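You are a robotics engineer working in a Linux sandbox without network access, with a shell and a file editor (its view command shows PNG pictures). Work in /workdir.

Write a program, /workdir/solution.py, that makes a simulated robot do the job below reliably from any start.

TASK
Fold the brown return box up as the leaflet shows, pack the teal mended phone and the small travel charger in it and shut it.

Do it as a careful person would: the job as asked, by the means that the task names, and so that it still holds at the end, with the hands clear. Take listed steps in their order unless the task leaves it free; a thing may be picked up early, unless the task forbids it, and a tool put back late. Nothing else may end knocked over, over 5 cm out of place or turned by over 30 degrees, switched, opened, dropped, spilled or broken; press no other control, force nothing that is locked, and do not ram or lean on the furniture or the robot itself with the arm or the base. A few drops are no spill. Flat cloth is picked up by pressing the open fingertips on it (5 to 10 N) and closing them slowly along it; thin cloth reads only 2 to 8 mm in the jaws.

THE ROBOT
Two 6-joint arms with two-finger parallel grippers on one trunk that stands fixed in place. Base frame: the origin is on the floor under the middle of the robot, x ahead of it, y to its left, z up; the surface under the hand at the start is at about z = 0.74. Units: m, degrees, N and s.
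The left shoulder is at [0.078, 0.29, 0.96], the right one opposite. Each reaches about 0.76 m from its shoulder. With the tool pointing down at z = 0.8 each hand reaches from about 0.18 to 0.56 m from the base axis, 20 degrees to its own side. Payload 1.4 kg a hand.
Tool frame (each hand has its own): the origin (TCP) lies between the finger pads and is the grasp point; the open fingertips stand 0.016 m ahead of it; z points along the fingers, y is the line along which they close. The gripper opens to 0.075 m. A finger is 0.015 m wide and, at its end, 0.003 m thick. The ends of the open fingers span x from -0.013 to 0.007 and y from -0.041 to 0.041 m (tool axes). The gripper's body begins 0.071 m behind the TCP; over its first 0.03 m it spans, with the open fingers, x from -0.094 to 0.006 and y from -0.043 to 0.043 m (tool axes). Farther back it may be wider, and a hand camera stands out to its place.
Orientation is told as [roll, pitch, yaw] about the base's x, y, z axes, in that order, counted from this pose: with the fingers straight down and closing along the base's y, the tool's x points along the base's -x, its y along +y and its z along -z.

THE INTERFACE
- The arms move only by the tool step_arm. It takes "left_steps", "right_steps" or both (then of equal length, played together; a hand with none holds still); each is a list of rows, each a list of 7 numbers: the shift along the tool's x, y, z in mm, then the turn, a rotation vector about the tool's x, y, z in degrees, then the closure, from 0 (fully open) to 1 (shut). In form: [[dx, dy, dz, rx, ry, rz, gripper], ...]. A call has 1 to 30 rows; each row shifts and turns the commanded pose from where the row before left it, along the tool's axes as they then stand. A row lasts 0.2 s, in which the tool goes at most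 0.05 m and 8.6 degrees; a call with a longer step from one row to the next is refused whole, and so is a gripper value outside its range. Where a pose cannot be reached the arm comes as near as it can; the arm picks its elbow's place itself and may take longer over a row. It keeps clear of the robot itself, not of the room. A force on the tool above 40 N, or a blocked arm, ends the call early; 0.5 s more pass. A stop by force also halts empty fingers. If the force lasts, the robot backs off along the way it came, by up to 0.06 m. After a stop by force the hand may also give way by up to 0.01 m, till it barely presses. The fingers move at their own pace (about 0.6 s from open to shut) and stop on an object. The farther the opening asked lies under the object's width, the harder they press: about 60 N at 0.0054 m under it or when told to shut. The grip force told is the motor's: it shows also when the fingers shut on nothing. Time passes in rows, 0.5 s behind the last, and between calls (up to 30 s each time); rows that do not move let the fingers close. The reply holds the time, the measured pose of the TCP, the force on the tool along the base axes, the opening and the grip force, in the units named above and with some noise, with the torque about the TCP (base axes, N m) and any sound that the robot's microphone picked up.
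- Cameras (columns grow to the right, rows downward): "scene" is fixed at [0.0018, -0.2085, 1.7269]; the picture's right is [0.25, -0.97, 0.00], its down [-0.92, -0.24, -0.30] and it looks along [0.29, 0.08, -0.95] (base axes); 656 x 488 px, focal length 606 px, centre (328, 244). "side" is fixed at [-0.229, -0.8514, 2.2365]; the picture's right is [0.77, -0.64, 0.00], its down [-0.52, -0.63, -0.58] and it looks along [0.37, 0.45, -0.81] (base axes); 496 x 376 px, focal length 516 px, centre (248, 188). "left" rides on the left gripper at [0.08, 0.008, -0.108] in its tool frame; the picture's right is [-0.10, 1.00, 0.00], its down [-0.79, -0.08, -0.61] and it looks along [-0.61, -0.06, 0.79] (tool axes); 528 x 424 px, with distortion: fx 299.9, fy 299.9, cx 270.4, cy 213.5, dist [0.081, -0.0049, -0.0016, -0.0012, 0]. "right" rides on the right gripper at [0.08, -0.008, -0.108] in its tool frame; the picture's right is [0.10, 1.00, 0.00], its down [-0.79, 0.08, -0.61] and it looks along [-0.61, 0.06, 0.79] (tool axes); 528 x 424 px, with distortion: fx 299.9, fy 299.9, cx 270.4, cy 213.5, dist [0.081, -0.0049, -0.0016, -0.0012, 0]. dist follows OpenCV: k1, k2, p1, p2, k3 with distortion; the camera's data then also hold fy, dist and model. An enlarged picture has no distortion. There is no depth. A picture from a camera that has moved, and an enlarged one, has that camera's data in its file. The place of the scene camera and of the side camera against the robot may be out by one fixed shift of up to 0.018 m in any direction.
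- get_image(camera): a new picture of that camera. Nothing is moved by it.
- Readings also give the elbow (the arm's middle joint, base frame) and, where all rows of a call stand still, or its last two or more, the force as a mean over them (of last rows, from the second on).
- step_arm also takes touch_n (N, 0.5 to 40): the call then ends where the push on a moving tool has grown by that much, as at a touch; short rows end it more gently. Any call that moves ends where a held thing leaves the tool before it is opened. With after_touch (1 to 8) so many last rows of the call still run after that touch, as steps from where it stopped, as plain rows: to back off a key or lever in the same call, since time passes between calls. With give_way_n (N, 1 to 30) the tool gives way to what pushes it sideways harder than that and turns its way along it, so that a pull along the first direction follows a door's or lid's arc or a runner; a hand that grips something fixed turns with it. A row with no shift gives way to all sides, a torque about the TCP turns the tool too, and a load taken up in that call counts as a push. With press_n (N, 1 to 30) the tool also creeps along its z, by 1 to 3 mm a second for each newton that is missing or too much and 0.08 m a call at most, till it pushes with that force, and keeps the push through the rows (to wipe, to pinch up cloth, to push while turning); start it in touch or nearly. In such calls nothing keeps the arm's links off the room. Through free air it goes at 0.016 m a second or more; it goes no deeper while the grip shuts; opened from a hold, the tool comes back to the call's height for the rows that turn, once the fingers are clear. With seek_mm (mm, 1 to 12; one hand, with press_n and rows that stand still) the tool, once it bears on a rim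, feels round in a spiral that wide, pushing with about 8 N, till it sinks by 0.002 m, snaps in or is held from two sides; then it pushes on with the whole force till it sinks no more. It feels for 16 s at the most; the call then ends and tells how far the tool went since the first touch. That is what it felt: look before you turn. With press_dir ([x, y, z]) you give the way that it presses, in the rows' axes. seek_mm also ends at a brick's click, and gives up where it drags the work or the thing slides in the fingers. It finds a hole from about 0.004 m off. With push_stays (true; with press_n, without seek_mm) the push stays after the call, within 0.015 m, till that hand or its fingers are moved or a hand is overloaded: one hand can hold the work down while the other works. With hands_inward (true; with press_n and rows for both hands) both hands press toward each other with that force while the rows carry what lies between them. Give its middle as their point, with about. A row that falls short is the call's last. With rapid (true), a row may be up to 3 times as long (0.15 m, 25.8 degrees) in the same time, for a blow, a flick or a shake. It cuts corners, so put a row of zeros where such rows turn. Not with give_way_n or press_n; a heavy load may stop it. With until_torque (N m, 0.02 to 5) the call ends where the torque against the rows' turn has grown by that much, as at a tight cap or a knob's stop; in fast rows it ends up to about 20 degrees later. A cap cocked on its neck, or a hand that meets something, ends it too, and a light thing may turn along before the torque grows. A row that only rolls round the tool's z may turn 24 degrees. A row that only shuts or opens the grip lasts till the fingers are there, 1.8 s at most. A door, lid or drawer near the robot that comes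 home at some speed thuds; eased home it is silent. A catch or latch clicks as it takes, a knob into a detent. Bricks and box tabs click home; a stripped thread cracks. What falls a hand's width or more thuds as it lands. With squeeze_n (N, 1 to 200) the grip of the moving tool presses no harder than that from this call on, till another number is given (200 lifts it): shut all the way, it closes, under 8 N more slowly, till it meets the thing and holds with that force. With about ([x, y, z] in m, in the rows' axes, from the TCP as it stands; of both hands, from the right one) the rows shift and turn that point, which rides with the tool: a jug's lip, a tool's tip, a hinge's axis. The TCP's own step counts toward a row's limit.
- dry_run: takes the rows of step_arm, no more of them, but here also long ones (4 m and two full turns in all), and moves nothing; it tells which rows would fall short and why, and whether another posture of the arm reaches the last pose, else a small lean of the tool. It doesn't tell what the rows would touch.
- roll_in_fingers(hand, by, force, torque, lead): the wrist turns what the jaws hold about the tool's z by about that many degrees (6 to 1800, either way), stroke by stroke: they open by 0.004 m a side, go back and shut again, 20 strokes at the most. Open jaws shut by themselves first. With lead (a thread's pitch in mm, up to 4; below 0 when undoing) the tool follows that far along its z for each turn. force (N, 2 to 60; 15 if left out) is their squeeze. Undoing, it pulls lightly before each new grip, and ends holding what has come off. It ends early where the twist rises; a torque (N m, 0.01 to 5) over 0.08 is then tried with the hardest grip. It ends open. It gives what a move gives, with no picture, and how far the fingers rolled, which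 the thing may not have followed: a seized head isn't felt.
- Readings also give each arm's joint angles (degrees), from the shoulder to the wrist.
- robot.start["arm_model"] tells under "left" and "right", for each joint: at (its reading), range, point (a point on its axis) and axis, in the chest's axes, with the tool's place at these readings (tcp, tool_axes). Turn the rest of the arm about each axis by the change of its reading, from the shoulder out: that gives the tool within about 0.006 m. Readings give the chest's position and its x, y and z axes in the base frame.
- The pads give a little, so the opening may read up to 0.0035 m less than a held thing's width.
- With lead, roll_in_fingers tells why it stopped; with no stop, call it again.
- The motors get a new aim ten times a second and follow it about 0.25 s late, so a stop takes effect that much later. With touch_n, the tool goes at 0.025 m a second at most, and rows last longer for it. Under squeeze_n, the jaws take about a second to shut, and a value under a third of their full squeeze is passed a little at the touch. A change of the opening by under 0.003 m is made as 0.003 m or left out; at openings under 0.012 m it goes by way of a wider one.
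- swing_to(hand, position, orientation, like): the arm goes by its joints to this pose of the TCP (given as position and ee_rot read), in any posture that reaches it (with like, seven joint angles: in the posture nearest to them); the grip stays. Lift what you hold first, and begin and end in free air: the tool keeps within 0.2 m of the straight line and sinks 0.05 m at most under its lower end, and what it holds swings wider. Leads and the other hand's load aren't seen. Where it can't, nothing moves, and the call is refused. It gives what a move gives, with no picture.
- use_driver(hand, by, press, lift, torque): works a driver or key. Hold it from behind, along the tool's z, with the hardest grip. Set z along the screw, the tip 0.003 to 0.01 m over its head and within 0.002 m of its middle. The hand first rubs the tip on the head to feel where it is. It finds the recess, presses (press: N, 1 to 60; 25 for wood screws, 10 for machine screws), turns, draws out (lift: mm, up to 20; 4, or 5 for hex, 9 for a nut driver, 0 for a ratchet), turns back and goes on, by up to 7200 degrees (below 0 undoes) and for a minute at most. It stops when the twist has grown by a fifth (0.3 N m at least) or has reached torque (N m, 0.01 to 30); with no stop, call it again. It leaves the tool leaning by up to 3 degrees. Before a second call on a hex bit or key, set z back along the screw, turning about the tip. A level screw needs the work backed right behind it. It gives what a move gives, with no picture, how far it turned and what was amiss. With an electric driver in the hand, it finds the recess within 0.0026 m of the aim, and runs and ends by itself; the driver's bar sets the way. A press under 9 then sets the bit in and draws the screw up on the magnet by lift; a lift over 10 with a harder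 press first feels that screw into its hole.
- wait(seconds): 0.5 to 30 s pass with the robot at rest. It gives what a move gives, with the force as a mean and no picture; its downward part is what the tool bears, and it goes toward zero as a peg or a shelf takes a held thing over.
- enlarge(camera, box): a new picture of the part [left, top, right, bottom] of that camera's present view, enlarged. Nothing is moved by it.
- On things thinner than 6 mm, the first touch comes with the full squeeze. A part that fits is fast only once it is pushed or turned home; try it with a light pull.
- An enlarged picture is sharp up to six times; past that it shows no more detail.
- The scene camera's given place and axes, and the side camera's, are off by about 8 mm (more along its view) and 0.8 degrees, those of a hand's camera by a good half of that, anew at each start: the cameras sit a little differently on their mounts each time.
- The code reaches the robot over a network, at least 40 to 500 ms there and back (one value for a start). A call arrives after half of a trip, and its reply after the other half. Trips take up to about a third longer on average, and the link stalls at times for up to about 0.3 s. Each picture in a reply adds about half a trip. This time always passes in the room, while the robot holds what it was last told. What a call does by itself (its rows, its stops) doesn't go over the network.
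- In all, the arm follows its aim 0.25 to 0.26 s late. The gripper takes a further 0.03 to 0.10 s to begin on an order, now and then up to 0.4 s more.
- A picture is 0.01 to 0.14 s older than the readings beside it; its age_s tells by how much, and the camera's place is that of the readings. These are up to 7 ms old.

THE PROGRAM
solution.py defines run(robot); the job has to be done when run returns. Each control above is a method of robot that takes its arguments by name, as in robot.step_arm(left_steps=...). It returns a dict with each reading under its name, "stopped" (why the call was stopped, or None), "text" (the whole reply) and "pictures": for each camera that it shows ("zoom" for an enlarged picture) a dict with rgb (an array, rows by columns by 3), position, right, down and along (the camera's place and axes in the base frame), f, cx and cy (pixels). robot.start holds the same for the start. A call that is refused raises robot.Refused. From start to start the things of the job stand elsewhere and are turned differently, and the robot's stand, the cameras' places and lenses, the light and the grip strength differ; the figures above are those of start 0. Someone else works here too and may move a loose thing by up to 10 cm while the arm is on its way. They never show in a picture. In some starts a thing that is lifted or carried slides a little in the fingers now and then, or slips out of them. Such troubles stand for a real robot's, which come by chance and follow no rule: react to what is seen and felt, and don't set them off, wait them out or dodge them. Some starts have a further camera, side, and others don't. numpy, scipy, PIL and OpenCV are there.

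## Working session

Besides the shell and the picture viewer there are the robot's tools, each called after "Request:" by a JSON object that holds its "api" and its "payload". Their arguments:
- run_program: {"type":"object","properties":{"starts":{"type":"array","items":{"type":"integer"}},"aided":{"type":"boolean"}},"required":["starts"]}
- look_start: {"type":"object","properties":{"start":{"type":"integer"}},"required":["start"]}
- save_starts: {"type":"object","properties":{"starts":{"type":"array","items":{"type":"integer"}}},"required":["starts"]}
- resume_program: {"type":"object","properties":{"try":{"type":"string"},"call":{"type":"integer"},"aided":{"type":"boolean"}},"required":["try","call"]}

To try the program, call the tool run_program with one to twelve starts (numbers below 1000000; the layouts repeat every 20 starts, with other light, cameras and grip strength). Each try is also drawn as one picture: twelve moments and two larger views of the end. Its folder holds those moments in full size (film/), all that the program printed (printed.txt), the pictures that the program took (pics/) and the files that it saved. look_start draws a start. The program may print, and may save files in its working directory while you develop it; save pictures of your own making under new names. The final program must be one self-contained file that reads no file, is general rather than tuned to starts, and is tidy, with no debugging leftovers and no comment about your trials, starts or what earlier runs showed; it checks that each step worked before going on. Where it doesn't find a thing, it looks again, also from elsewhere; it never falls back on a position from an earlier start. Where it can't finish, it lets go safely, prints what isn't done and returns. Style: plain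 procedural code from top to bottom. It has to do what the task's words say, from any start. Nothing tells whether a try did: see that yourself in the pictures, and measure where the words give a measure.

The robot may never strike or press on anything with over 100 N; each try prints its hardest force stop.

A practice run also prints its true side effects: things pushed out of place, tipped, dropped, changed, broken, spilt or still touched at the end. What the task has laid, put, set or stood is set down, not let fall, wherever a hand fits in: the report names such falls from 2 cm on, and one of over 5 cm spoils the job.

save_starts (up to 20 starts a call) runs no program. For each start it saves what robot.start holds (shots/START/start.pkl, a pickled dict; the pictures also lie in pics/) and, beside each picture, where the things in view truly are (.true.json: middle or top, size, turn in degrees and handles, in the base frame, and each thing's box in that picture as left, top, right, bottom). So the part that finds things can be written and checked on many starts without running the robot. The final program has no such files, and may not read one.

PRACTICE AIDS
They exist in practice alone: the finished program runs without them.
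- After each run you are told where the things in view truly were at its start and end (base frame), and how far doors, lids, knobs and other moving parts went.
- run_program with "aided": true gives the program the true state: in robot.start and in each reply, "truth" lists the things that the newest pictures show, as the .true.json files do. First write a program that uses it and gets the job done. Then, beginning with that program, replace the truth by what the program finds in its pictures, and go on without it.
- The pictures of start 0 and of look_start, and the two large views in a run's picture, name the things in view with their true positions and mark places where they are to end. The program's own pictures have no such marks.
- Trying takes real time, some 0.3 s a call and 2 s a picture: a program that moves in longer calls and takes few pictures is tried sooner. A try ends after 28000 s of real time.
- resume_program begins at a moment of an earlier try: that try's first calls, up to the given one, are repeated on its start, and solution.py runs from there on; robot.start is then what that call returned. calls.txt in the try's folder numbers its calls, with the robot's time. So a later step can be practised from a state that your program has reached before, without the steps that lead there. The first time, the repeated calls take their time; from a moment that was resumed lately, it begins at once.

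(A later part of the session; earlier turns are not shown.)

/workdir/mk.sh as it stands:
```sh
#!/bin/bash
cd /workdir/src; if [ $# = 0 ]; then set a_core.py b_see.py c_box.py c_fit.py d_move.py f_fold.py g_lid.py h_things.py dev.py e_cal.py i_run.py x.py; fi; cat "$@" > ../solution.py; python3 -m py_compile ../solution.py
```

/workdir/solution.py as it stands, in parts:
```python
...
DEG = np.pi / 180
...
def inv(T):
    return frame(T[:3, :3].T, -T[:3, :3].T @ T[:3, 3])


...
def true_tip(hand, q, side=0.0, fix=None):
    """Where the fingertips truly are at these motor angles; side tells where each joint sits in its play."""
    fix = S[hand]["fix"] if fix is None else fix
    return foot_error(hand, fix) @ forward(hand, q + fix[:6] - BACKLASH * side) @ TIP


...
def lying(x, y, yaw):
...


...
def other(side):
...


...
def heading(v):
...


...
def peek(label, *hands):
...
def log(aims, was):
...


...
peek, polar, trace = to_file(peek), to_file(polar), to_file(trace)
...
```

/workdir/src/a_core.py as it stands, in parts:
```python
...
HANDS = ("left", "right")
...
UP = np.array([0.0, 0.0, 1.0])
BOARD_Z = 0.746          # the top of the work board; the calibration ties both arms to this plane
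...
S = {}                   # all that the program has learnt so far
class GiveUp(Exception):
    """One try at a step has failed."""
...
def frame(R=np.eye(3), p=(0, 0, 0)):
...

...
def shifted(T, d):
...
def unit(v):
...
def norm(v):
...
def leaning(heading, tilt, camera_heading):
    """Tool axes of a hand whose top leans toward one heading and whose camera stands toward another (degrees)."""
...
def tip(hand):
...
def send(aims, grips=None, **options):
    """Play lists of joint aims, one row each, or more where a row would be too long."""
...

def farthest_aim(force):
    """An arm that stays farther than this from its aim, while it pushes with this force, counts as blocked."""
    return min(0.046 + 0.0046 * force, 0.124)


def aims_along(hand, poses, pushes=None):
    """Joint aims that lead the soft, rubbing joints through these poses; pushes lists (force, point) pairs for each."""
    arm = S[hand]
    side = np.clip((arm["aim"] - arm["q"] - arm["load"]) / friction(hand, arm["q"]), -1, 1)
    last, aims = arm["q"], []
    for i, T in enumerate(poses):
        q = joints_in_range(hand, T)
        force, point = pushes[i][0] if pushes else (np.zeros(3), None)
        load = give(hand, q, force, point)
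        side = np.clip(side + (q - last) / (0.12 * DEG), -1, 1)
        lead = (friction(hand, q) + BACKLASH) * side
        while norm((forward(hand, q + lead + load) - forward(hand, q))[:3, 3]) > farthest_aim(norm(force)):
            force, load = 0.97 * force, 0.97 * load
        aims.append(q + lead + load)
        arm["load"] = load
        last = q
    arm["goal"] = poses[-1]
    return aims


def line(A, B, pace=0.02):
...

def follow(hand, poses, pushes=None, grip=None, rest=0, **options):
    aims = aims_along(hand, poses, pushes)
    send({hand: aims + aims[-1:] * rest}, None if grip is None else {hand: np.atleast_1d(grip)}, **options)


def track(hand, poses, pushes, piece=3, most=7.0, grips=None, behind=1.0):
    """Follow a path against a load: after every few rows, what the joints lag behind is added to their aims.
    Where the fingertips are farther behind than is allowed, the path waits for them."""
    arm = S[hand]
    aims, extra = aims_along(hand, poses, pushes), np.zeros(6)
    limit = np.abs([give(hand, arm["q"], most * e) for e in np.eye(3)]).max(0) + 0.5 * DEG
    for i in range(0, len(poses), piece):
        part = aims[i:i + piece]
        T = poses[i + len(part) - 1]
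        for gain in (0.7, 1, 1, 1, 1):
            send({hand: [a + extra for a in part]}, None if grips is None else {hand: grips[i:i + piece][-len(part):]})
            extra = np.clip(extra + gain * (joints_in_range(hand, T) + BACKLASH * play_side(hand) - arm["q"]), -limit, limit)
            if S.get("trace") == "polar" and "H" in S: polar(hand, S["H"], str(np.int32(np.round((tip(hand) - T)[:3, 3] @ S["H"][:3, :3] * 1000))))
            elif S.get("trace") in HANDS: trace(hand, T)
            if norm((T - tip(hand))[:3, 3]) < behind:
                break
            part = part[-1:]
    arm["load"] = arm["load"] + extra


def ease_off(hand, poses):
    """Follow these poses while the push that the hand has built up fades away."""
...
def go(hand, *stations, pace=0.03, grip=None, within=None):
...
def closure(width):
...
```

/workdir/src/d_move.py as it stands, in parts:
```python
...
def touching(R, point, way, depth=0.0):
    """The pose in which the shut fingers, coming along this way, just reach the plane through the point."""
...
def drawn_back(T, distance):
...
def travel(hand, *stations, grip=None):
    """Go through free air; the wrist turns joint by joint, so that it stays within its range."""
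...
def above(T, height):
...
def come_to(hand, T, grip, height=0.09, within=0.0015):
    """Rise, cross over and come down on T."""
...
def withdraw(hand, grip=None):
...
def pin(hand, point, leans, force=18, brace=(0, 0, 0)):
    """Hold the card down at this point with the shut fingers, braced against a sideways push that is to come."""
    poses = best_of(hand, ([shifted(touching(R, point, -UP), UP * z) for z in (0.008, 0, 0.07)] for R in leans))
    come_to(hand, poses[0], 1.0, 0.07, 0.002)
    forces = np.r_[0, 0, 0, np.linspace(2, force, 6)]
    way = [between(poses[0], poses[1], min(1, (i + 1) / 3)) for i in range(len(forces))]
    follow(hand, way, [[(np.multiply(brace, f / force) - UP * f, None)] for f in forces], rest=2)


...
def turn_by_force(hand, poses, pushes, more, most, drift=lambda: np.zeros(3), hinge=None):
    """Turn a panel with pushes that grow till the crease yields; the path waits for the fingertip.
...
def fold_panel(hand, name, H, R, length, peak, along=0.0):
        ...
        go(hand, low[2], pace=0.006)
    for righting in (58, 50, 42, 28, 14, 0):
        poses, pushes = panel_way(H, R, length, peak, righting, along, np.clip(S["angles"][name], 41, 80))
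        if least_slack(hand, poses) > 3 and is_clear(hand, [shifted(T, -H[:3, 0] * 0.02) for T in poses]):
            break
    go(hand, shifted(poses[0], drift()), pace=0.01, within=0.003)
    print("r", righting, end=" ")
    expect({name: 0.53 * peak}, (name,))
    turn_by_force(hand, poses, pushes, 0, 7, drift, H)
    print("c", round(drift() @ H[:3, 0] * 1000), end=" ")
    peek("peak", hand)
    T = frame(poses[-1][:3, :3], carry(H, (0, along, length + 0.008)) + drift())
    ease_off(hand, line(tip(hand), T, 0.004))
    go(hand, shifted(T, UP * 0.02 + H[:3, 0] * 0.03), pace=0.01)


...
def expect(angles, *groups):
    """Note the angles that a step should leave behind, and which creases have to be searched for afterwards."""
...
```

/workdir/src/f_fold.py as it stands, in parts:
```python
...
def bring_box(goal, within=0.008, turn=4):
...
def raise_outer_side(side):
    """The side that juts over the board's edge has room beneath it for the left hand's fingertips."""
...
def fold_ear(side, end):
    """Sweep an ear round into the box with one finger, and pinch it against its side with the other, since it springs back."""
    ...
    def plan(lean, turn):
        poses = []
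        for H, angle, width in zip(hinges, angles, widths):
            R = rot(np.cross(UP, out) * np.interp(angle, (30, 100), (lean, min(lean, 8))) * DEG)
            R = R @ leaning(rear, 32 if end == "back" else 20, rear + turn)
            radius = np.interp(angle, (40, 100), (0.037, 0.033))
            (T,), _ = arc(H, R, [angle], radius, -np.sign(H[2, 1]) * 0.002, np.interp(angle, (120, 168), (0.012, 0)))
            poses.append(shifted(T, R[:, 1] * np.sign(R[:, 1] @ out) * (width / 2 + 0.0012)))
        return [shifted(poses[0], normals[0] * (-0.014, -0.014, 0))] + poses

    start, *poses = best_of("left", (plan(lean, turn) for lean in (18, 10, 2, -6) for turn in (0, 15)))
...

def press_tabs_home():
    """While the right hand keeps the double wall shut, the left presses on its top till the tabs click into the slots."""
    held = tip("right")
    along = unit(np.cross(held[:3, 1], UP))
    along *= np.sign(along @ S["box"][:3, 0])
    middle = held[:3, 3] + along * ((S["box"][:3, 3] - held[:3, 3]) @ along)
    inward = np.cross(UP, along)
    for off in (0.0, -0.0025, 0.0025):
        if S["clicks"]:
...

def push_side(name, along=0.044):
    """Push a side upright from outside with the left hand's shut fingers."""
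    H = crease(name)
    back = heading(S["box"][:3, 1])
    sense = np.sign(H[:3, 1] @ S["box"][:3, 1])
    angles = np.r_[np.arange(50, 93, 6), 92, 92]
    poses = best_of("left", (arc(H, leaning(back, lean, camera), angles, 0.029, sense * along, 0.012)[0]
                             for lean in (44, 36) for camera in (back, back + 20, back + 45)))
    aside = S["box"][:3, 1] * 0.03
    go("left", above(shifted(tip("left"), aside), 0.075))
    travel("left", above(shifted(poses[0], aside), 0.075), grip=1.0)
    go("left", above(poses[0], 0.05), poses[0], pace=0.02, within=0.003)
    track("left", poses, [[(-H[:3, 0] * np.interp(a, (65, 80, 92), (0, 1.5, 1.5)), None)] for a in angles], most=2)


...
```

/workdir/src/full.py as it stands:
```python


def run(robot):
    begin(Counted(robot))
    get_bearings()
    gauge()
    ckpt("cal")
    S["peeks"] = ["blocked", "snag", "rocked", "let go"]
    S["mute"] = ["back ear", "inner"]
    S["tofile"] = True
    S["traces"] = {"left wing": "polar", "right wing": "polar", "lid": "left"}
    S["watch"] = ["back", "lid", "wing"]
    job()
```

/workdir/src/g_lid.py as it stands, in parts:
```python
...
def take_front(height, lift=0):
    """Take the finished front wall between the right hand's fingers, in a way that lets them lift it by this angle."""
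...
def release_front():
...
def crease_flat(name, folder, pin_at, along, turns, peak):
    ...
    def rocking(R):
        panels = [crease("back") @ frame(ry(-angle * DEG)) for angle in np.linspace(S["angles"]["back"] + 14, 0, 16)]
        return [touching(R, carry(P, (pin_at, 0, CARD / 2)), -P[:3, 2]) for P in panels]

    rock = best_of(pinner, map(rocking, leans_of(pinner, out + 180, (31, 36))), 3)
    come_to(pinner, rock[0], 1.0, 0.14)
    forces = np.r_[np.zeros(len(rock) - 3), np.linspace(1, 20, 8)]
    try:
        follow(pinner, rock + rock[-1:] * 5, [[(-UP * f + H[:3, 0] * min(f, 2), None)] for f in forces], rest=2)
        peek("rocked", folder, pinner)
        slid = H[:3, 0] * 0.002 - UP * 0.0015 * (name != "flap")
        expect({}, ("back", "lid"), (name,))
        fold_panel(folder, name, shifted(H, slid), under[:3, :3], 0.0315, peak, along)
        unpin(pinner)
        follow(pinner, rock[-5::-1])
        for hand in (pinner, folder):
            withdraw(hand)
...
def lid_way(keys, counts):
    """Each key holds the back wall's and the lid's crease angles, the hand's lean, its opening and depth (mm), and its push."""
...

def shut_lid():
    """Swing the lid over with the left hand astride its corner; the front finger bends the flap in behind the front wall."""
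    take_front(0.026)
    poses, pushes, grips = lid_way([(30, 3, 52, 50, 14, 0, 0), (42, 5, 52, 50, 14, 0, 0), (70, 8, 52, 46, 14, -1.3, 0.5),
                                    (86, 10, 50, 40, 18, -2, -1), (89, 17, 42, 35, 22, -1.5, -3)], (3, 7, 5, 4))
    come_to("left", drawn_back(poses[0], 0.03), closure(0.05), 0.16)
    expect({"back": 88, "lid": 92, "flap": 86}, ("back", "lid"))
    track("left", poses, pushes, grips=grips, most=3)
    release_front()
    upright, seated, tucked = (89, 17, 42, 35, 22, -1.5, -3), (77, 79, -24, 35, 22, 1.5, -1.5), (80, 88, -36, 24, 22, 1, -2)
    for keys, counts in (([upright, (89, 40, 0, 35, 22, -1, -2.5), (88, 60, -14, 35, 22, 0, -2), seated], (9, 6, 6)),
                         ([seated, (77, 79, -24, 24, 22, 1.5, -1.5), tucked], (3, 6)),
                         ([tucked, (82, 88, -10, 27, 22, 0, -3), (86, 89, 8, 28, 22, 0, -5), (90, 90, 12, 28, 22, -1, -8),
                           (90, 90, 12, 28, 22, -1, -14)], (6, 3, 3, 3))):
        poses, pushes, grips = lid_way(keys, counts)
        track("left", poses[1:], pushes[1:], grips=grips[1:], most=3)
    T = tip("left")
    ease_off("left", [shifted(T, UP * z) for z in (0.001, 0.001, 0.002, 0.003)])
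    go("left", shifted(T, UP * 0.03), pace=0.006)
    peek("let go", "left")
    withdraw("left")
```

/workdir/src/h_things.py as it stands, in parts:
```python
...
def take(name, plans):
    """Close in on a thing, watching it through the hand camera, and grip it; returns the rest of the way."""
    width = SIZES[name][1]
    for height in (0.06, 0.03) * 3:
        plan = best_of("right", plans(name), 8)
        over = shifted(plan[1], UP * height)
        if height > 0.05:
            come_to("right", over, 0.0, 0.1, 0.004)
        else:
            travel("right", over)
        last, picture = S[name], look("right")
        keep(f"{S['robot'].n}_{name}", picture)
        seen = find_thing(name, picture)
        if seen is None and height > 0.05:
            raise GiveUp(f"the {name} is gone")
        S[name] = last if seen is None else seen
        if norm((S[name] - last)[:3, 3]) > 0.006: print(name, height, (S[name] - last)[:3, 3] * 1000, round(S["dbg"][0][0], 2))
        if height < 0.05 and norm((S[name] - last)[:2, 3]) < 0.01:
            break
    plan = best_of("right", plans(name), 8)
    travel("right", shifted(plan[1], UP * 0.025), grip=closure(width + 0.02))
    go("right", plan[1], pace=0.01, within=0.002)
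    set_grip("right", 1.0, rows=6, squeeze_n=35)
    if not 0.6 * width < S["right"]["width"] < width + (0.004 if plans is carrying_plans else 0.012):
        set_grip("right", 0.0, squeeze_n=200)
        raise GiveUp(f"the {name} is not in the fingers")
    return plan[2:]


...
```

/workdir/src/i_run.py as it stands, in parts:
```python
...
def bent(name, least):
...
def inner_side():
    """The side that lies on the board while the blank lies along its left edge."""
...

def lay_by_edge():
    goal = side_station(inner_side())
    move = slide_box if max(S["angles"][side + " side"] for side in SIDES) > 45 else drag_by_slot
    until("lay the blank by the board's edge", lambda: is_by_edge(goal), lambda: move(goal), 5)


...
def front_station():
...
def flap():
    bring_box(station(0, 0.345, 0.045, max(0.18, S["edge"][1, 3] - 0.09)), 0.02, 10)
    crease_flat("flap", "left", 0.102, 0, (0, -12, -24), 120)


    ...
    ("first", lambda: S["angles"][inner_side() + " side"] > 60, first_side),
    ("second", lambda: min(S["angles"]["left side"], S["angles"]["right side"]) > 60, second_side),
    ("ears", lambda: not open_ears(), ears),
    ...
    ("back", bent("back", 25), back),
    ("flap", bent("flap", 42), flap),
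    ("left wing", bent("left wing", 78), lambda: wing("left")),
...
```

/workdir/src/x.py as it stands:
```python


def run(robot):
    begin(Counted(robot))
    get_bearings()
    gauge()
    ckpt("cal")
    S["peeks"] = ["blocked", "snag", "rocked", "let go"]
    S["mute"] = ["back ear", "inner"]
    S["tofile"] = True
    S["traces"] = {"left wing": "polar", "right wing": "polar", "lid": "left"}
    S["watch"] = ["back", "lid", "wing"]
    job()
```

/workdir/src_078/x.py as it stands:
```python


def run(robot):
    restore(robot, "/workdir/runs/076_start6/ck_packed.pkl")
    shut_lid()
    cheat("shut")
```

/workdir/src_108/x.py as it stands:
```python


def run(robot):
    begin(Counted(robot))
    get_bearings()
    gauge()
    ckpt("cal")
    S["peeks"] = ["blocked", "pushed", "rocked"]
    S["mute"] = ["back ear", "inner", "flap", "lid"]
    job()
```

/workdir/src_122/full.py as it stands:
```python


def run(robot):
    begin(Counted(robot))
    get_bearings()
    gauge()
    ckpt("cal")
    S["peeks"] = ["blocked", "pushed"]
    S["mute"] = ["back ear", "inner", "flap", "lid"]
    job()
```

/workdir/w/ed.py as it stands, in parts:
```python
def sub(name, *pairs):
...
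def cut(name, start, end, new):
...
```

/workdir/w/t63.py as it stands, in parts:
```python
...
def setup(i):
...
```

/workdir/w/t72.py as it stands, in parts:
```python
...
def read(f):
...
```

```bash
cd /workdir && grep -H "snag\|press " runs/15[48]_*/trace.txt runs/160_*/trace.txt runs/154_*/printed.txt 2>/dev/null | cut -c6-230 | head -50; grep -h "front" runs/160_start39/printed.txt runs/154_start39/printed.txt runs/158_start31/printed.txt | cut -c1-250
```

```text
158_start22/trace.txt:snag0 l[ 56 -53  37] w0 F[ 0 -1 22] r[-30 -55   4] w9 F[2 3 1] box-1+5+0t0 | fr 90, LfrE 90, Lside 88, RfrE 90, Rside 88, top 81 
158_start22/trace.txt:snag1 l[58  1 73] w0 F[ 2 -8 -3] r[-24  -1  27] w9 F[ 2 11  2] box+3+64+2t11 | fr 90, LfrE 90, Lside 88, RfrE 90, Rside 88, top 82 
158_start23/trace.txt:snag0 l[ 55 -54  37] w0 F[-2  0 24] r[-30 -55   2] w9 F[-1  0 -3] box-2+4+1t0 | fr 90, LfrE 90, Lside 88, RfrE 90, Rside 88, top 80 
158_start23/trace.txt:snag1 l[58 -1 73] w0 F[ 0 -8 -3] r[-23  -6  26] w9 F[0 9 1] box-1+58+5t9 | fr 90, LfrE 90, Lside 88, RfrE 90, Rside 88, top 80 
158_start25/trace.txt:snag0 l[ 55 -53  32] w0 F[-1 -2 24] r[-31 -52   3] w9 F[-1 -1 -2] box-4+7+1t0 | fr 90, LfrE 90, Lside 88, RfrE 90, Rside 88, top 80 
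158_start25/trace.txt:snag1 l[56 26 69] w0 F[ 0  1 -1] r[-34 -48   5] w9 F[ 0  0 -1] box-8+10+2t1 | fr 90, LfrE 90, Lside 88, RfrE 90, Rside 88, top 80 
158_start28/trace.txt:snag0 l[ 56 -46  37] w0 F[-2  0 19] r[-29 -49   5] w9 F[-3 -2  0] box+1+11+0t0 | fr 90, LfrE 90, Lside 88, RfrE 90, Rside 88, top 81 
158_start28/trace.txt:snag1 l[58 11 65] w0 F[ 1 -8 -6] r[-21   3  17] w10 F[-1  8  3] box+3+69+6t10 | fr 90, LfrE 90, Lside 88, RfrE 90, Rside 88, top 82 
158_start31/trace.txt:snag0 l[ 56 -53  34] w0 F[-3 -1 27] r[-27 -52   7] w9 F[1 4 0] box-1+8-1t0 | fr 90, LfrE 90, Lside 88, RfrE 90, Rside 88, top 74 
158_start31/trace.txt:snag1 l[56 23 72] w0 F[-3 -1  1] r[-27 -51   8] w9 F[ 1  2 -2] box-1+8-1t0 | fr 90, LfrE 90, Lside 88, RfrE 90, Rside 88, top 74 
158_start34/trace.txt:snag0 l[ 57 -40  28] w0 F[-3  0 17] r[-33 -51   7] w9 F[-1  0  2] box-6+8-1t3 | fr 90, LfrE 90, Lside 88, RfrE 90, Rside 88, top 74 
158_start34/trace.txt:snag1 l[57 35 67] w0 F[ 0  0 -1] r[-30 -48   7] w9 F[0 1 1] box-2+10-1t2 | fr 90, LfrE 90, Lside 88, RfrE 90, Rside 88, top 74 
158_start34/trace.txt:snag0 l[ 54 -46  34] w0 F[-1 -2 26] r[-31 -48   2] w9 F[0 0 0] box-3+12-0t0 | fr 90, LfrE 90, Lside 88, RfrE 90, Rside 88, top 80 
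158_start34/trace.txt:snag1 l[58  8 74] w0 F[ 2 -7 -3] r[-24   5  27] w9 F[-1  7  1] box+1+69+3t10 | fr 90, LfrE 90, Lside 88, RfrE 90, Rside 88, top 81 
160_start27/trace.txt:snag0 l[ 54 -48  37] w0 F[-2 -1 20] r[-29 -48   8] w9 F[1 2 5] box-1+11+0t0 | fr 90, LfrE 90, Lside 88, RfrE 90, Rside 88, top 81 {'heard': 'click, click'}
160_start27/trace.txt:snag1 l[52 24 77] w6 F[-3 -1  0] r[-28 -47   8] w9 F[ 0  0 -1] box-1+12+0t1 | fr 90, LfrE 90, Lside 88, RfrE 90, Rside 88, top 82 
160_start28/trace.txt:snag0 l[ 51 -50  35] w0 F[ 0 -2 23] r[-32 -51   2] w9 F[-1 -1  9] box-1+8+0t0 | fr 90, LfrE 90, Lside 88, RfrE 90, Rside 88, top 80 {'heard': 'click, click'}
160_start28/trace.txt:snag1 l[52 23 84] w6 F[-1  1 -1] r[-27 -49   3] w9 F[2 3 1] box+3+11-1t0 | fr 90, LfrE 90, Lside 88, RfrE 90, Rside 88, top 81 
160_start31/trace.txt:snag0 l[ 51 -43  23] w0 F[0 0 5] r[-31 -50   9] w9 F[ 2  1 -1] box-5+9-1t3 | fr 90, LfrE 90, Lside 88, RfrE 90, Rside 88, top 72 
160_start31/trace.txt:snag1 l[51 34 66] w6 F[-2 -1  0] r[-28 -48   9] w9 F[1 1 0] box-2+12-0t3 | fr 90, LfrE 90, Lside 88, RfrE 90, Rside 88, top 71 
160_start31/trace.txt:snag0 l[ 53 -47  36] w0 F[-1  0 24] r[-30 -48   1] w9 F[-1 -1 12] box-3+11-0t0 | fr 90, LfrE 90, Lside 88, RfrE 90, Rside 88, top 80 {'heard': 'click, click'}
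160_start31/trace.txt:snag1 l[49 21 77] w6 F[-2 -1  0] r[-28 -47   4] w9 F[3 5 0] box-1+14-0t0 | fr 90, LfrE 90, Lside 88, RfrE 90, Rside 88, top 81 
160_start39/trace.txt:snag0 l[ 55 -37  20] w0 F[ 0  1 10] r[-28 -52   4] w9 F[2 2 0] box-1+6+1t0 | fr 90, LfrE 90, Lside 88, RfrE 90, Rside 88, top 72 
160_start39/trace.txt:snag1 l[53 34 65] w6 F[-3 -2  0] r[-28 -51   5] w9 F[-2 -3  0] box-2+7+1t0 | fr 90, LfrE 90, Lside 88, RfrE 90, Rside 88, top 72 
160_start39/trace.txt:snag0 l[ 52 -54  33] w0 F[ 0 -1 25] r[-30 -52   1] w9 F[ 0  2 20] box-2+8+1t1 | fr 90, LfrE 90, Lside 88, RfrE 90, Rside 88, top 75 
Could not front this time: a hand could not get to its place
480 front m45/100 390,272,-2 ERR [ 0.1 83.9  1. ] fr 4(89!) top 1(80!) inner 1(99!) Lside 92(88) LfrE 0(90!) Rside 83 RfrE 1
481 front 388,189,-3 ERR [-2.   0.8 -0.5] fr 120(89!) top 1(80!) inner 42(99!) Lside 90(88) LfrE 122(90!) Rside 86 RfrE 124
482 front 389,189,-3 fr 118(89!) top 1(80!) inner 28(99!) Lside 90(88) LfrE 118(90!) Rside 86 RfrE 120
aside 15 f 2.5 f 2.5 >> 517 click, click 528 front 396,192,-4 TILT 1 flap 80(0!)
    until(what, done, step, tries if what != "front" else 1)
Could not front this time: a hand could not get to its place
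429 front 379,184,-4 fr 88 top 0(80!) inner 84(99!) Lside 88(88) Rside 88(88)
```

```bash
cd /workdir && grep -l "press " runs/1[0-5]*/printed.txt | tail -12; for f in $(grep -l "^press \| press " runs/1[0-5]*/printed.txt | tail -5); do echo == $f; grep "press \|click\|squeez" $f | cut -c1-210 | head -16; done
```

```text
runs/103_start6/printed.txt
runs/104_start1/printed.txt
== runs/103_start6/printed.txt
squeeze 15 24.4 r[-27 -52   3] w24 Fz-1 box+1-1-0t1 | fr 88, inner 61, LfrE 89, Lside 90, RfrE 89, Rside 90, top 96 
squeeze 25 8.7 r[-26 -55   4] w9 Fz0 box+1+5-0t0 | fr 90, inner 109, LfrE 90, Lside 88, RfrE 90, Rside 88, top 72 
press left 16 l[ 52 -54  40] w0 Fz16 r[-27 -55   4] w9 Fz-0 box-0+5-0t1 | fr 90, inner 108, LfrE 90, Lside 88, RfrE 90, Rside 88, top 72 
press left 24 l[ 52 -53  38] w0 Fz19 r[-27 -55   4] w9 Fz1 box-0+5-0t1 | fr 90, inner 107, LfrE 90, Lside 88, RfrE 90, Rside 88, top 73 
   >> 348 heard: click, click
press right 7 l[ 52 -52  37] w0 Fz17 r[-27 -54   2] w9 Fz5 box-0+5-0t0 | fr 90, inner 100, LfrE 90, Lside 88, RfrE 90, Rside 88, top 80 {'heard': 'click, click'}
press left 29 l[ 53 -51  36] w0 Fz25 r[-27 -54   2] w9 Fz10 box-0+5-0t0 | fr 90, inner 99, LfrE 90, Lside 88, RfrE 90, Rside 88, top 82 
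press right 13 l[ 52 -51  36] w0 Fz25 r[-28 -55   2] w9 Fz9 box-0+5-0t0 | fr 90, inner 98, LfrE 90, Lside 88, RfrE 90, Rside 88, top 83 
press left 33 l[ 53 -50  35] w0 Fz29 r[-28 -54   1] w9 Fz12 box-0+5-0t0 | fr 90, inner 96, LfrE 90, Lside 89, RfrE 90, Rside 89, top 85 
press right 18 l[ 53 -51  35] w0 Fz29 r[-28 -55   0] w9 Fz15 box-0+5-0t0 | fr 90, inner 94, LfrE 90, Lside 89, RfrE 90, Rside 89, top 87 
== runs/104_start1/printed.txt
squeeze 25 8.9 r[-27 -51   6] w9 Fz0 box+1+9-0t1 | fr 90, inner 108, LfrE 90, Lside 88, RfrE 90, Rside 88, top 72 
press left 16 l[ 53 -48  39] w0 Fz15 r[-29 -53   7] w9 Fz0 box-2+7-0t2 | fr 90, inner 107, LfrE 90, Lside 88, RfrE 90, Rside 88, top 74 
   >> 375 heard: click, click
press left 24 l[ 53 -47  35] w0 Fz24 r[-29 -53   7] w9 Fz-0 box-2+7-0t2 | fr 90, inner 99, LfrE 90, Lside 88, RfrE 90, Rside 88, top 82 {'heard': 'click, click'}
```

```bash
cd /workdir && cat > w/t79.py <<'E'
import sys, pickle, glob, re; sys.path.insert(0, "/workdir")
from solution import *
def recs(d):
    f = open(f"{d}/log.pkl", "rb")
    while True:
        try: yield pickle.load(f)
        except EOFError: return
for d in sorted(glob.glob("runs/160_*") + glob.glob("runs/158_*")):
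    text = open(d + "/printed.txt").read()
    clicks = {int(n): s.count("click") for n, s in re.findall(r">> (\d+) ([a-z, ]*)", text)}
    snaps = sorted((int(re.search(r"p_(\d+)_", f)[1]), f) for f in glob.glob(d + "/p_*_snag0.pkl"))
    if not snaps: continue
    s = ""; last = None
    for n, h, wh, aims, was, q, load, goal, fix, F in recs(d):
        nxt = [x for x in snaps if x[0] > n]
        if not nxt: break
        if nxt[0] != last:
            last = nxt[0]; p, t, st = pickle.load(open(last[1], "rb")); s += "\n   "
            B = st["gauge"] @ lying(*t["box"]["centre"][:2], t["box"]["yaw"] * DEG)
        if wh.startswith("press_tab") and (load.any() or n in clicks or h == "left" and true_tip(h, q, fix=fix)[2, 3] < 0.8):
            T = inv(B) @ true_tip(h, q, fix=fix); P = T[:3, 3] * 1000; f = B[:3, :3].T @ F
            s += f" {h[0]}[{f[1]:.0f},{f[2]:.0f}]({P[1]:.1f},{P[2]:.0f})" + "*" * clicks.get(n, 0)
    print(d[5:], s)
E
python3 w/t79.py
```

```text
158_start22 
    l[1,1](-61.0,46) l[0,-0](-59.1,47) l[0,-1](-59.2,47) l[-0,-0](-59.1,49) l[0,10](-59.5,40) l[-2,14](-58.4,38) l[-1,21](-57.4,36) r[-5,7](-59.3,2)**
158_start23 
    l[-1,2](-61.9,46) l[-0,-0](-60.7,49) l[0,10](-59.4,41) l[-1,14](-60.1,40) l[-1,20](-58.0,38) r[-1,9](-58.8,1) l[-0,24](-57.4,36)**
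158_start25 
    l[0,1](-61.3,47) l[-0,0](-59.3,52) l[1,-0](-57.9,50) l[0,8](-61.9,39) l[-3,10](-59.8,37) l[-4,18](-59.1,34) r[-1,4](-58.2,3) l[-4,24](-59.0,33) r[-2,13](-60.4,0)**
158_start28 
    l[-0,1](-63.3,45) l[-1,-1](-62.2,45) l[0,-1](-60.8,48) l[-1,-1](-60.9,52) l[-1,11](-59.5,39) l[0,14](-59.5,38) l[-1,20](-58.0,36) r[2,5](-60.3,4)**
158_start31 
    l[0,1](-63.5,48) l[-1,1](-61.0,48) l[-0,1](-60.2,49) l[0,1](-58.0,51) l[0,10](-61.6,39) l[-1,14](-60.7,37) l[-1,20](-60.3,35) r[2,12](-60.2,4) l[-1,23](-59.5,34) r[-1,14](-62.1,3) l[-3,25](-59.0,33) r[2,10](-61.7,3)
158_start34 
    l[1,1](-53.4,49) l[1,1](-55.1,50) l[1,1](-54.9,50) l[0,0](-54.4,50) l[1,8](-48.5,31) l[1,12](-48.5,30) l[0,17](-45.5,27)
    l[1,1](-62.6,48) l[0,-0](-61.1,50) l[-0,9](-59.7,39) l[0,12](-58.8,39) l[-2,18](-57.9,36) r[-1,1](-61.2,4) l[-2,21](-57.4,34) r[-0,9](-61.3,0) l[-1,25](-56.6,33) r[1,13](-60.2,-1)**
160_start27 
    l[0,2](-61.2,44) l[0,-2](-59.6,44) l[1,-2](-59.4,47) l[1,-2](-59.6,51) l[-1,11](-60.7,39) l[-2,12](-58.3,39) l[-1,16](-57.6,37) r[2,5](-58.3,7)**
160_start28 
    l[0,1](-62.4,47) l[-1,0](-60.8,47) l[-1,1](-59.8,47) l[-0,10](-59.9,39) l[-0,13](-61.0,38) l[-2,17](-58.5,37) r[-0,6](-59.8,2) l[-2,23](-57.5,35)**
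160_start31 
    l[-1,2](-55.1,48) l[2,0](-56.8,47) l[-0,-2](-56.9,48) l[1,-1](-55.8,50) l[-0,5](-50.5,22)
    l[-0,1](-62.7,49) l[0,10](-59.9,41) l[1,13](-60.7,39) l[-2,19](-58.1,37) r[-1,7](-60.6,1) l[0,24](-57.3,35)**
160_start39 
    l[1,-0](-61.5,46) l[-1,-1](-59.1,49) l[-1,-1](-58.4,49) l[0,-0](-55.7,49) l[3,10](-56.9,37) l[1,10](-43.2,19)
    l[-0,1](-63.9,44) l[-1,-0](-62.3,45) l[-1,-1](-61.9,46) l[-0,-1](-62.0,50) l[-1,8](-64.7,36) l[-4,10](-61.8,36) l[-2,18](-61.4,34) r[5,6](-58.4,4) l[-1,22](-61.1,33) r[4,11](-60.0,3) l[-3,25](-60.8,32) r[2,20](-60.4,0)
```

```bash
cd /workdir && cat > w/e1.py <<'E'
from ed import *
sub("a_core.py",
 ('''def farthest_aim(force):
    """An arm that stays farther than this from its aim, while it pushes with this force, counts as blocked."""
    return min(0.046 + 0.0046 * force, 0.124)


def aims_along(hand, poses, pushes=None):
    """Joint aims that lead the soft, rubbing joints through these poses; pushes lists (force, point) pairs for each."""''',
  '''def aims_along(hand, poses, pushes=None, leeway=0.046):
    """Joint aims that lead the soft, rubbing joints through these poses; pushes lists a force and its point for each.
    A push is cut down where the aim would lie so far off that the arm counts as blocked."""'''),
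 ('> farthest_aim(norm(force)):', '> min(leeway + 0.0046 * norm(force), 0.124):'),
 ('''def follow(hand, poses, pushes=None, grip=None, rest=0, **options):
    aims = aims_along(hand, poses, pushes)
    send({hand: aims + aims[-1:] * rest}, None if grip is None else {hand: np.atleast_1d(grip)}, **options)
''', '''def follow(hand, poses, pushes=None, grip=None, rest=0, leeway=0.046):
    aims = aims_along(hand, poses, pushes, leeway)
    send({hand: aims + aims[-1:] * rest}, None if grip is None else {hand: np.atleast_1d(grip)})


def press_on(hand, poses, pushes):
    """Build up a strong push; a stretched arm that then counts as blocked pushes less."""
    try:
        follow(hand, poses, pushes, rest=2, leeway=0.07)
    except GiveUp:
        follow(hand, poses[-6:], pushes[-6:], rest=2)
'''),
 ('''def track(hand, poses, pushes, piece=3, most=7.0, grips=None, behind=1.0):
    """Follow a path against a load: after every few rows, what the joints lag behind is added to their aims.
    Where the fingertips are farther behind than is allowed, the path waits for them."""
    arm = S[hand]
    aims, extra = aims_along(hand, poses, pushes), np.zeros(6)
''', '''def track(hand, poses, pushes, piece=3, most=7.0, grips=None, behind=1.0, extra=np.zeros(6)):
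    """Follow a path against a load: after every few rows, what the joints lag behind is added to their aims, and returned.
    Where the fingertips are farther behind than is allowed, the path waits for them."""
    arm = S[hand]
    aims = aims_along(hand, poses, pushes)
'''),
 ('''    arm["load"] = arm["load"] + extra
''', '''    arm["load"] = arm["load"] + extra
    return extra
'''))
sub("d_move.py",
 ('''    follow(hand, way, [[(np.multiply(brace, f / force) - UP * f, None)] for f in forces], rest=2)''',
  '''    press_on(hand, way, [[(np.multiply(brace, f / force) - UP * f, None)] for f in forces])'''),
 ('''    turn_by_force(hand, poses, pushes, 0, 7, drift, H)''', '''    turn_by_force(hand, poses, pushes, 0, 9.2, drift, H)'''))
sub("g_lid.py",
 ('''        follow(pinner, rock + rock[-1:] * 5, [[(-UP * f + H[:3, 0] * min(f, 2), None)] for f in forces], rest=2)''',
  '''        press_on(pinner, rock + rock[-1:] * 5, [[(-UP * f + H[:3, 0] * min(f, 2), None)] for f in forces])'''))
cut("g_lid.py", "def shut_lid():", None, '''def lead_lid(keys, counts, extra):
    poses, pushes, grips = lid_way(keys, counts)
    return track("left", poses[1:], pushes[1:], grips=grips[1:], most=3, extra=extra)


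def shut_lid():
    """Swing the lid over with the left hand astride its corner; the front finger bends the flap in behind the front wall."""
    upright, seated = (89, 17, 42, 35, 22, -1.5, -3), (77, 79, -24, 35, 22, 1.5, -1.5)
    tucked, entered = (80, 89, -36, 24, 22, 1, -2.5), (84, 90.5, -10, 27, 22, 0, -4)
    take_front(0.026)
    poses, pushes, grips = lid_way([(30, 3, 52, 50, 14, 0, 0), (42, 5, 52, 50, 14, 0, 0), (70, 8, 52, 46, 14, -1.3, 0.5),
                                    (86, 10, 50, 40, 18, -2, -1), upright], (3, 7, 5, 4))
    come_to("left", drawn_back(poses[0], 0.03), closure(0.05), 0.16)
    expect({"back": 88, "lid": 92, "flap": 86}, ("back", "lid"))
    track("left", poses, pushes, grips=grips, most=3)
    release_front()
    extra = lead_lid([upright, (89, 40, 0, 35, 22, -1, -2.5), (88, 60, -14, 35, 22, 0, -2), seated], (9, 6, 6), np.zeros(6))
    for _ in range(3):
        extra = lead_lid([seated, (77, 79, -24, 24, 22, 1.5, -1.5), tucked, (82, 90, -23, 25, 22, 0.5, -3.5), entered], (3, 6, 3, 3), extra)
        print("z", round((tip("left") - S["left"]["goal"])[2, 3] * 1000), end=" ")
        if tip("left")[2, 3] < S["left"]["goal"][2, 3] + 0.011:
            break
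        extra = lead_lid([entered, (82, 76, -10, 35, 22, 0, -1.5), seated], (3, 3), np.zeros(6))
    else:
        raise GiveUp("the flap does not go in")
    lead_lid([entered, (87, 90, 8, 28, 22, 0, -5), (90, 90, 12, 28, 22, -1, -8), (90, 90, 12, 28, 22, -1, -14)], (3, 3, 3), extra)
    T = tip("left")
    ease_off("left", [shifted(T, UP * z) for z in (0.001, 0.001, 0.002, 0.003)])
    go("left", shifted(T, UP * 0.03), pace=0.006)
    peek("let go", "left")
    withdraw("left")
''')
cut("f_fold.py", "def press_tabs_home():", "def push_side(", '''def press_on_ridge(T, held):
    """Bear down on the wall's top, by turns with the hand that holds the wall, till the tabs click or the fingers slide off."""
    way = line(tip("left"), T, 0.003)
    follow("left", way + [T] * 3, [[(-UP * f, None)] for f in np.r_[np.zeros(len(way) - 1), 2, 4, 6, 8]], rest=1)
    stages, loads = [{hand: S[hand]["aim"] for hand in HANDS}], {hand: S[hand]["load"] for hand in HANDS}
    peek("press on", "left", "right")
    for hand, force in (("left", 14), ("left", 19), ("left", 24), ("right", 7), ("left", 28), ("right", 13), ("left", 31), ("right", 18)):
        if tip("left")[2, 3] < T[2, 3] - 0.013 or S["clicks"] >= 2:
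            break
        follow(hand, [T if hand == "left" else held] * 2, [[(-UP * force, None)]] * 2, rest=1)
        stages.append({hand: S[hand]["aim"] for hand in HANDS})
    peek("snag0", "left", "right")
    print("p", len(stages) - 1, end=" ")
    slid_off = tip("left")[2, 3] < T[2, 3] - 0.013
    send({hand: [stage[hand] for stage in stages[::-1]] for hand in HANDS})
    for hand in HANDS:
        S[hand]["load"] = loads[hand]
    ease_off("left", [tip("left")] * 2)
    return slid_off


def press_tabs_home():
    """While the right hand keeps the double wall shut, the left presses on its top till the tabs click into the slots.
    Its fingers are a little apart, so that the wall's inner edge finds its place between them."""
    off = 0.0
    for _ in range(5):
        if S["clicks"]:
            return
        held = tip("right")
        along = unit(np.cross(held[:3, 1], UP))
        along *= np.sign(along @ S["box"][:3, 0])
        inward = np.cross(UP, along)
        ridge = held[:3, 3] + along * ((S["box"][:3, 3] - held[:3, 3]) @ along + 0.056) + inward * off
        T = frame(leaning(heading(along) + 89, 48, heading(along) + 170), (*ridge[:2], BOARD_Z + 0.0405))
        go("left", above(shifted(tip("left"), inward * 0.02), 0.085))
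        travel("left", above(shifted(T, inward * 0.07), 0.085), grip=closure(0.006))
        go("left", shifted(T, UP * 0.012), pace=0.015, within=0.0015)
        try:
            off += -0.003 if press_on_ridge(T, held) else 0.0025
        except GiveUp:
            off -= 0.001
        go("left", shifted(tip("left"), UP * 0.012 + inward * 0.003), shifted(tip("left"), inward * 0.075 + UP * 0.04), pace=0.01)
        peek("snag1", "left", "right")


''')
sub("f_fold.py",
 ('''        return [shifted(poses[0], normals[0] * (-0.014, -0.014, 0))] + poses
''', '''        return [above(T, 0.009) for T in [shifted(poses[0], normals[0] * (-0.014, -0.014, 0))] + poses]
'''))
sub("h_things.py",
 ('''        if seen is None and height > 0.05:
            raise GiveUp(f"the {name} is gone")
''', '''        if seen is None and height > 0.05 and norm(last[:2, 3] - S.get("missed", 0)) > 0.01:
            S["missed"] = last[:2, 3]
            raise GiveUp(f"the {name} is not where it was")
'''))
sub("i_run.py",
 ('''        lay_by_edge()
    raise_outer_side(side)
''', '''        lay_by_edge()
    if S["angles"][side + " side"] > 20 and S["box"][1, 3] > 0.21:
        bring_box(shifted(S["box"], S["edge"][:3, 1] * (0.18 - S["box"][1, 3])), 0.02, 10)
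    raise_outer_side(side)
'''),
 ('''lambda: min(S["angles"]["left side"], S["angles"]["right side"]) > 60, second_side''', '''lambda: S["angles"][other(inner_side()) + " side"] > 66, second_side'''),
 ('''(0, -12, -24), 120)''', '''(0, -12, -24), 116)'''),
 ('''bent("flap", 42)''', '''bent("flap", 39)'''))
E
PYTHONPATH=w python3 w/e1.py && grep -n "follow(.*squeeze\|follow(.*_n=" src/*.py; ./mk.sh; cat > w/t80.py <<'E'
import sys; sys.path.insert(0, "/workdir/w")
from t63 import *
import solution
setup(5); S["box"] = front_station()
def fake(hand, plans, enough=6):
    p = next(iter(plans)); print([round((T[2, 3] - BOARD_Z) * 1000) for T in p[:8]]); raise GiveUp
solution.best_of = fake
for a in (62, 70, 80):
    for end in ("back", "front"):
        S["angles"]["right side"] = a
        try: fold_ear("right", end)
        except GiveUp: pass
R = leaning(89, 48, 170); print(touching(R, np.array([0, 0, 0.0415]), -UP)[:3, 3] * 1000)
E
python3 w/t80.py
```

```text
[9, 9, 9, 10, 12, 14, 15, 16]
[9, 9, 9, 10, 12, 14, 15, 16]
[10, 10, 11, 13, 15, 15, 16, 17]
[10, 10, 11, 13, 15, 15, 16, 16]
[14, 14, 15, 16, 16, 17, 17, 17]
[14, 14, 15, 16, 16, 16, 16, 16]
[ 0.   0.  43.2]
```

```bash
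cd /workdir && for d in runs/*; do n=${d#runs/}; n=${n%%_*}; if [ "$n" -lt 150 ] 2>/dev/null; then rm -f $d/p_*.pkl $d/p_*.png $d/ck_*.pkl; rm -rf $d/film; fi; done; du -sh runs; sed -i 's/S\["peeks"\] = .*/S["peeks"] = ["blocked", "snag", "press on", "rocked", "let go"]/' src/full.py; cp src/full.py src/x.py; ./mk.sh; python3 - <<'E'
import sys; sys.path.insert(0, "/workdir")
import solution
E
python3 -m pyflakes solution.py 2>&1 | head
```

```text
3.4G	runs
python3.13: No module named pyflakes
```

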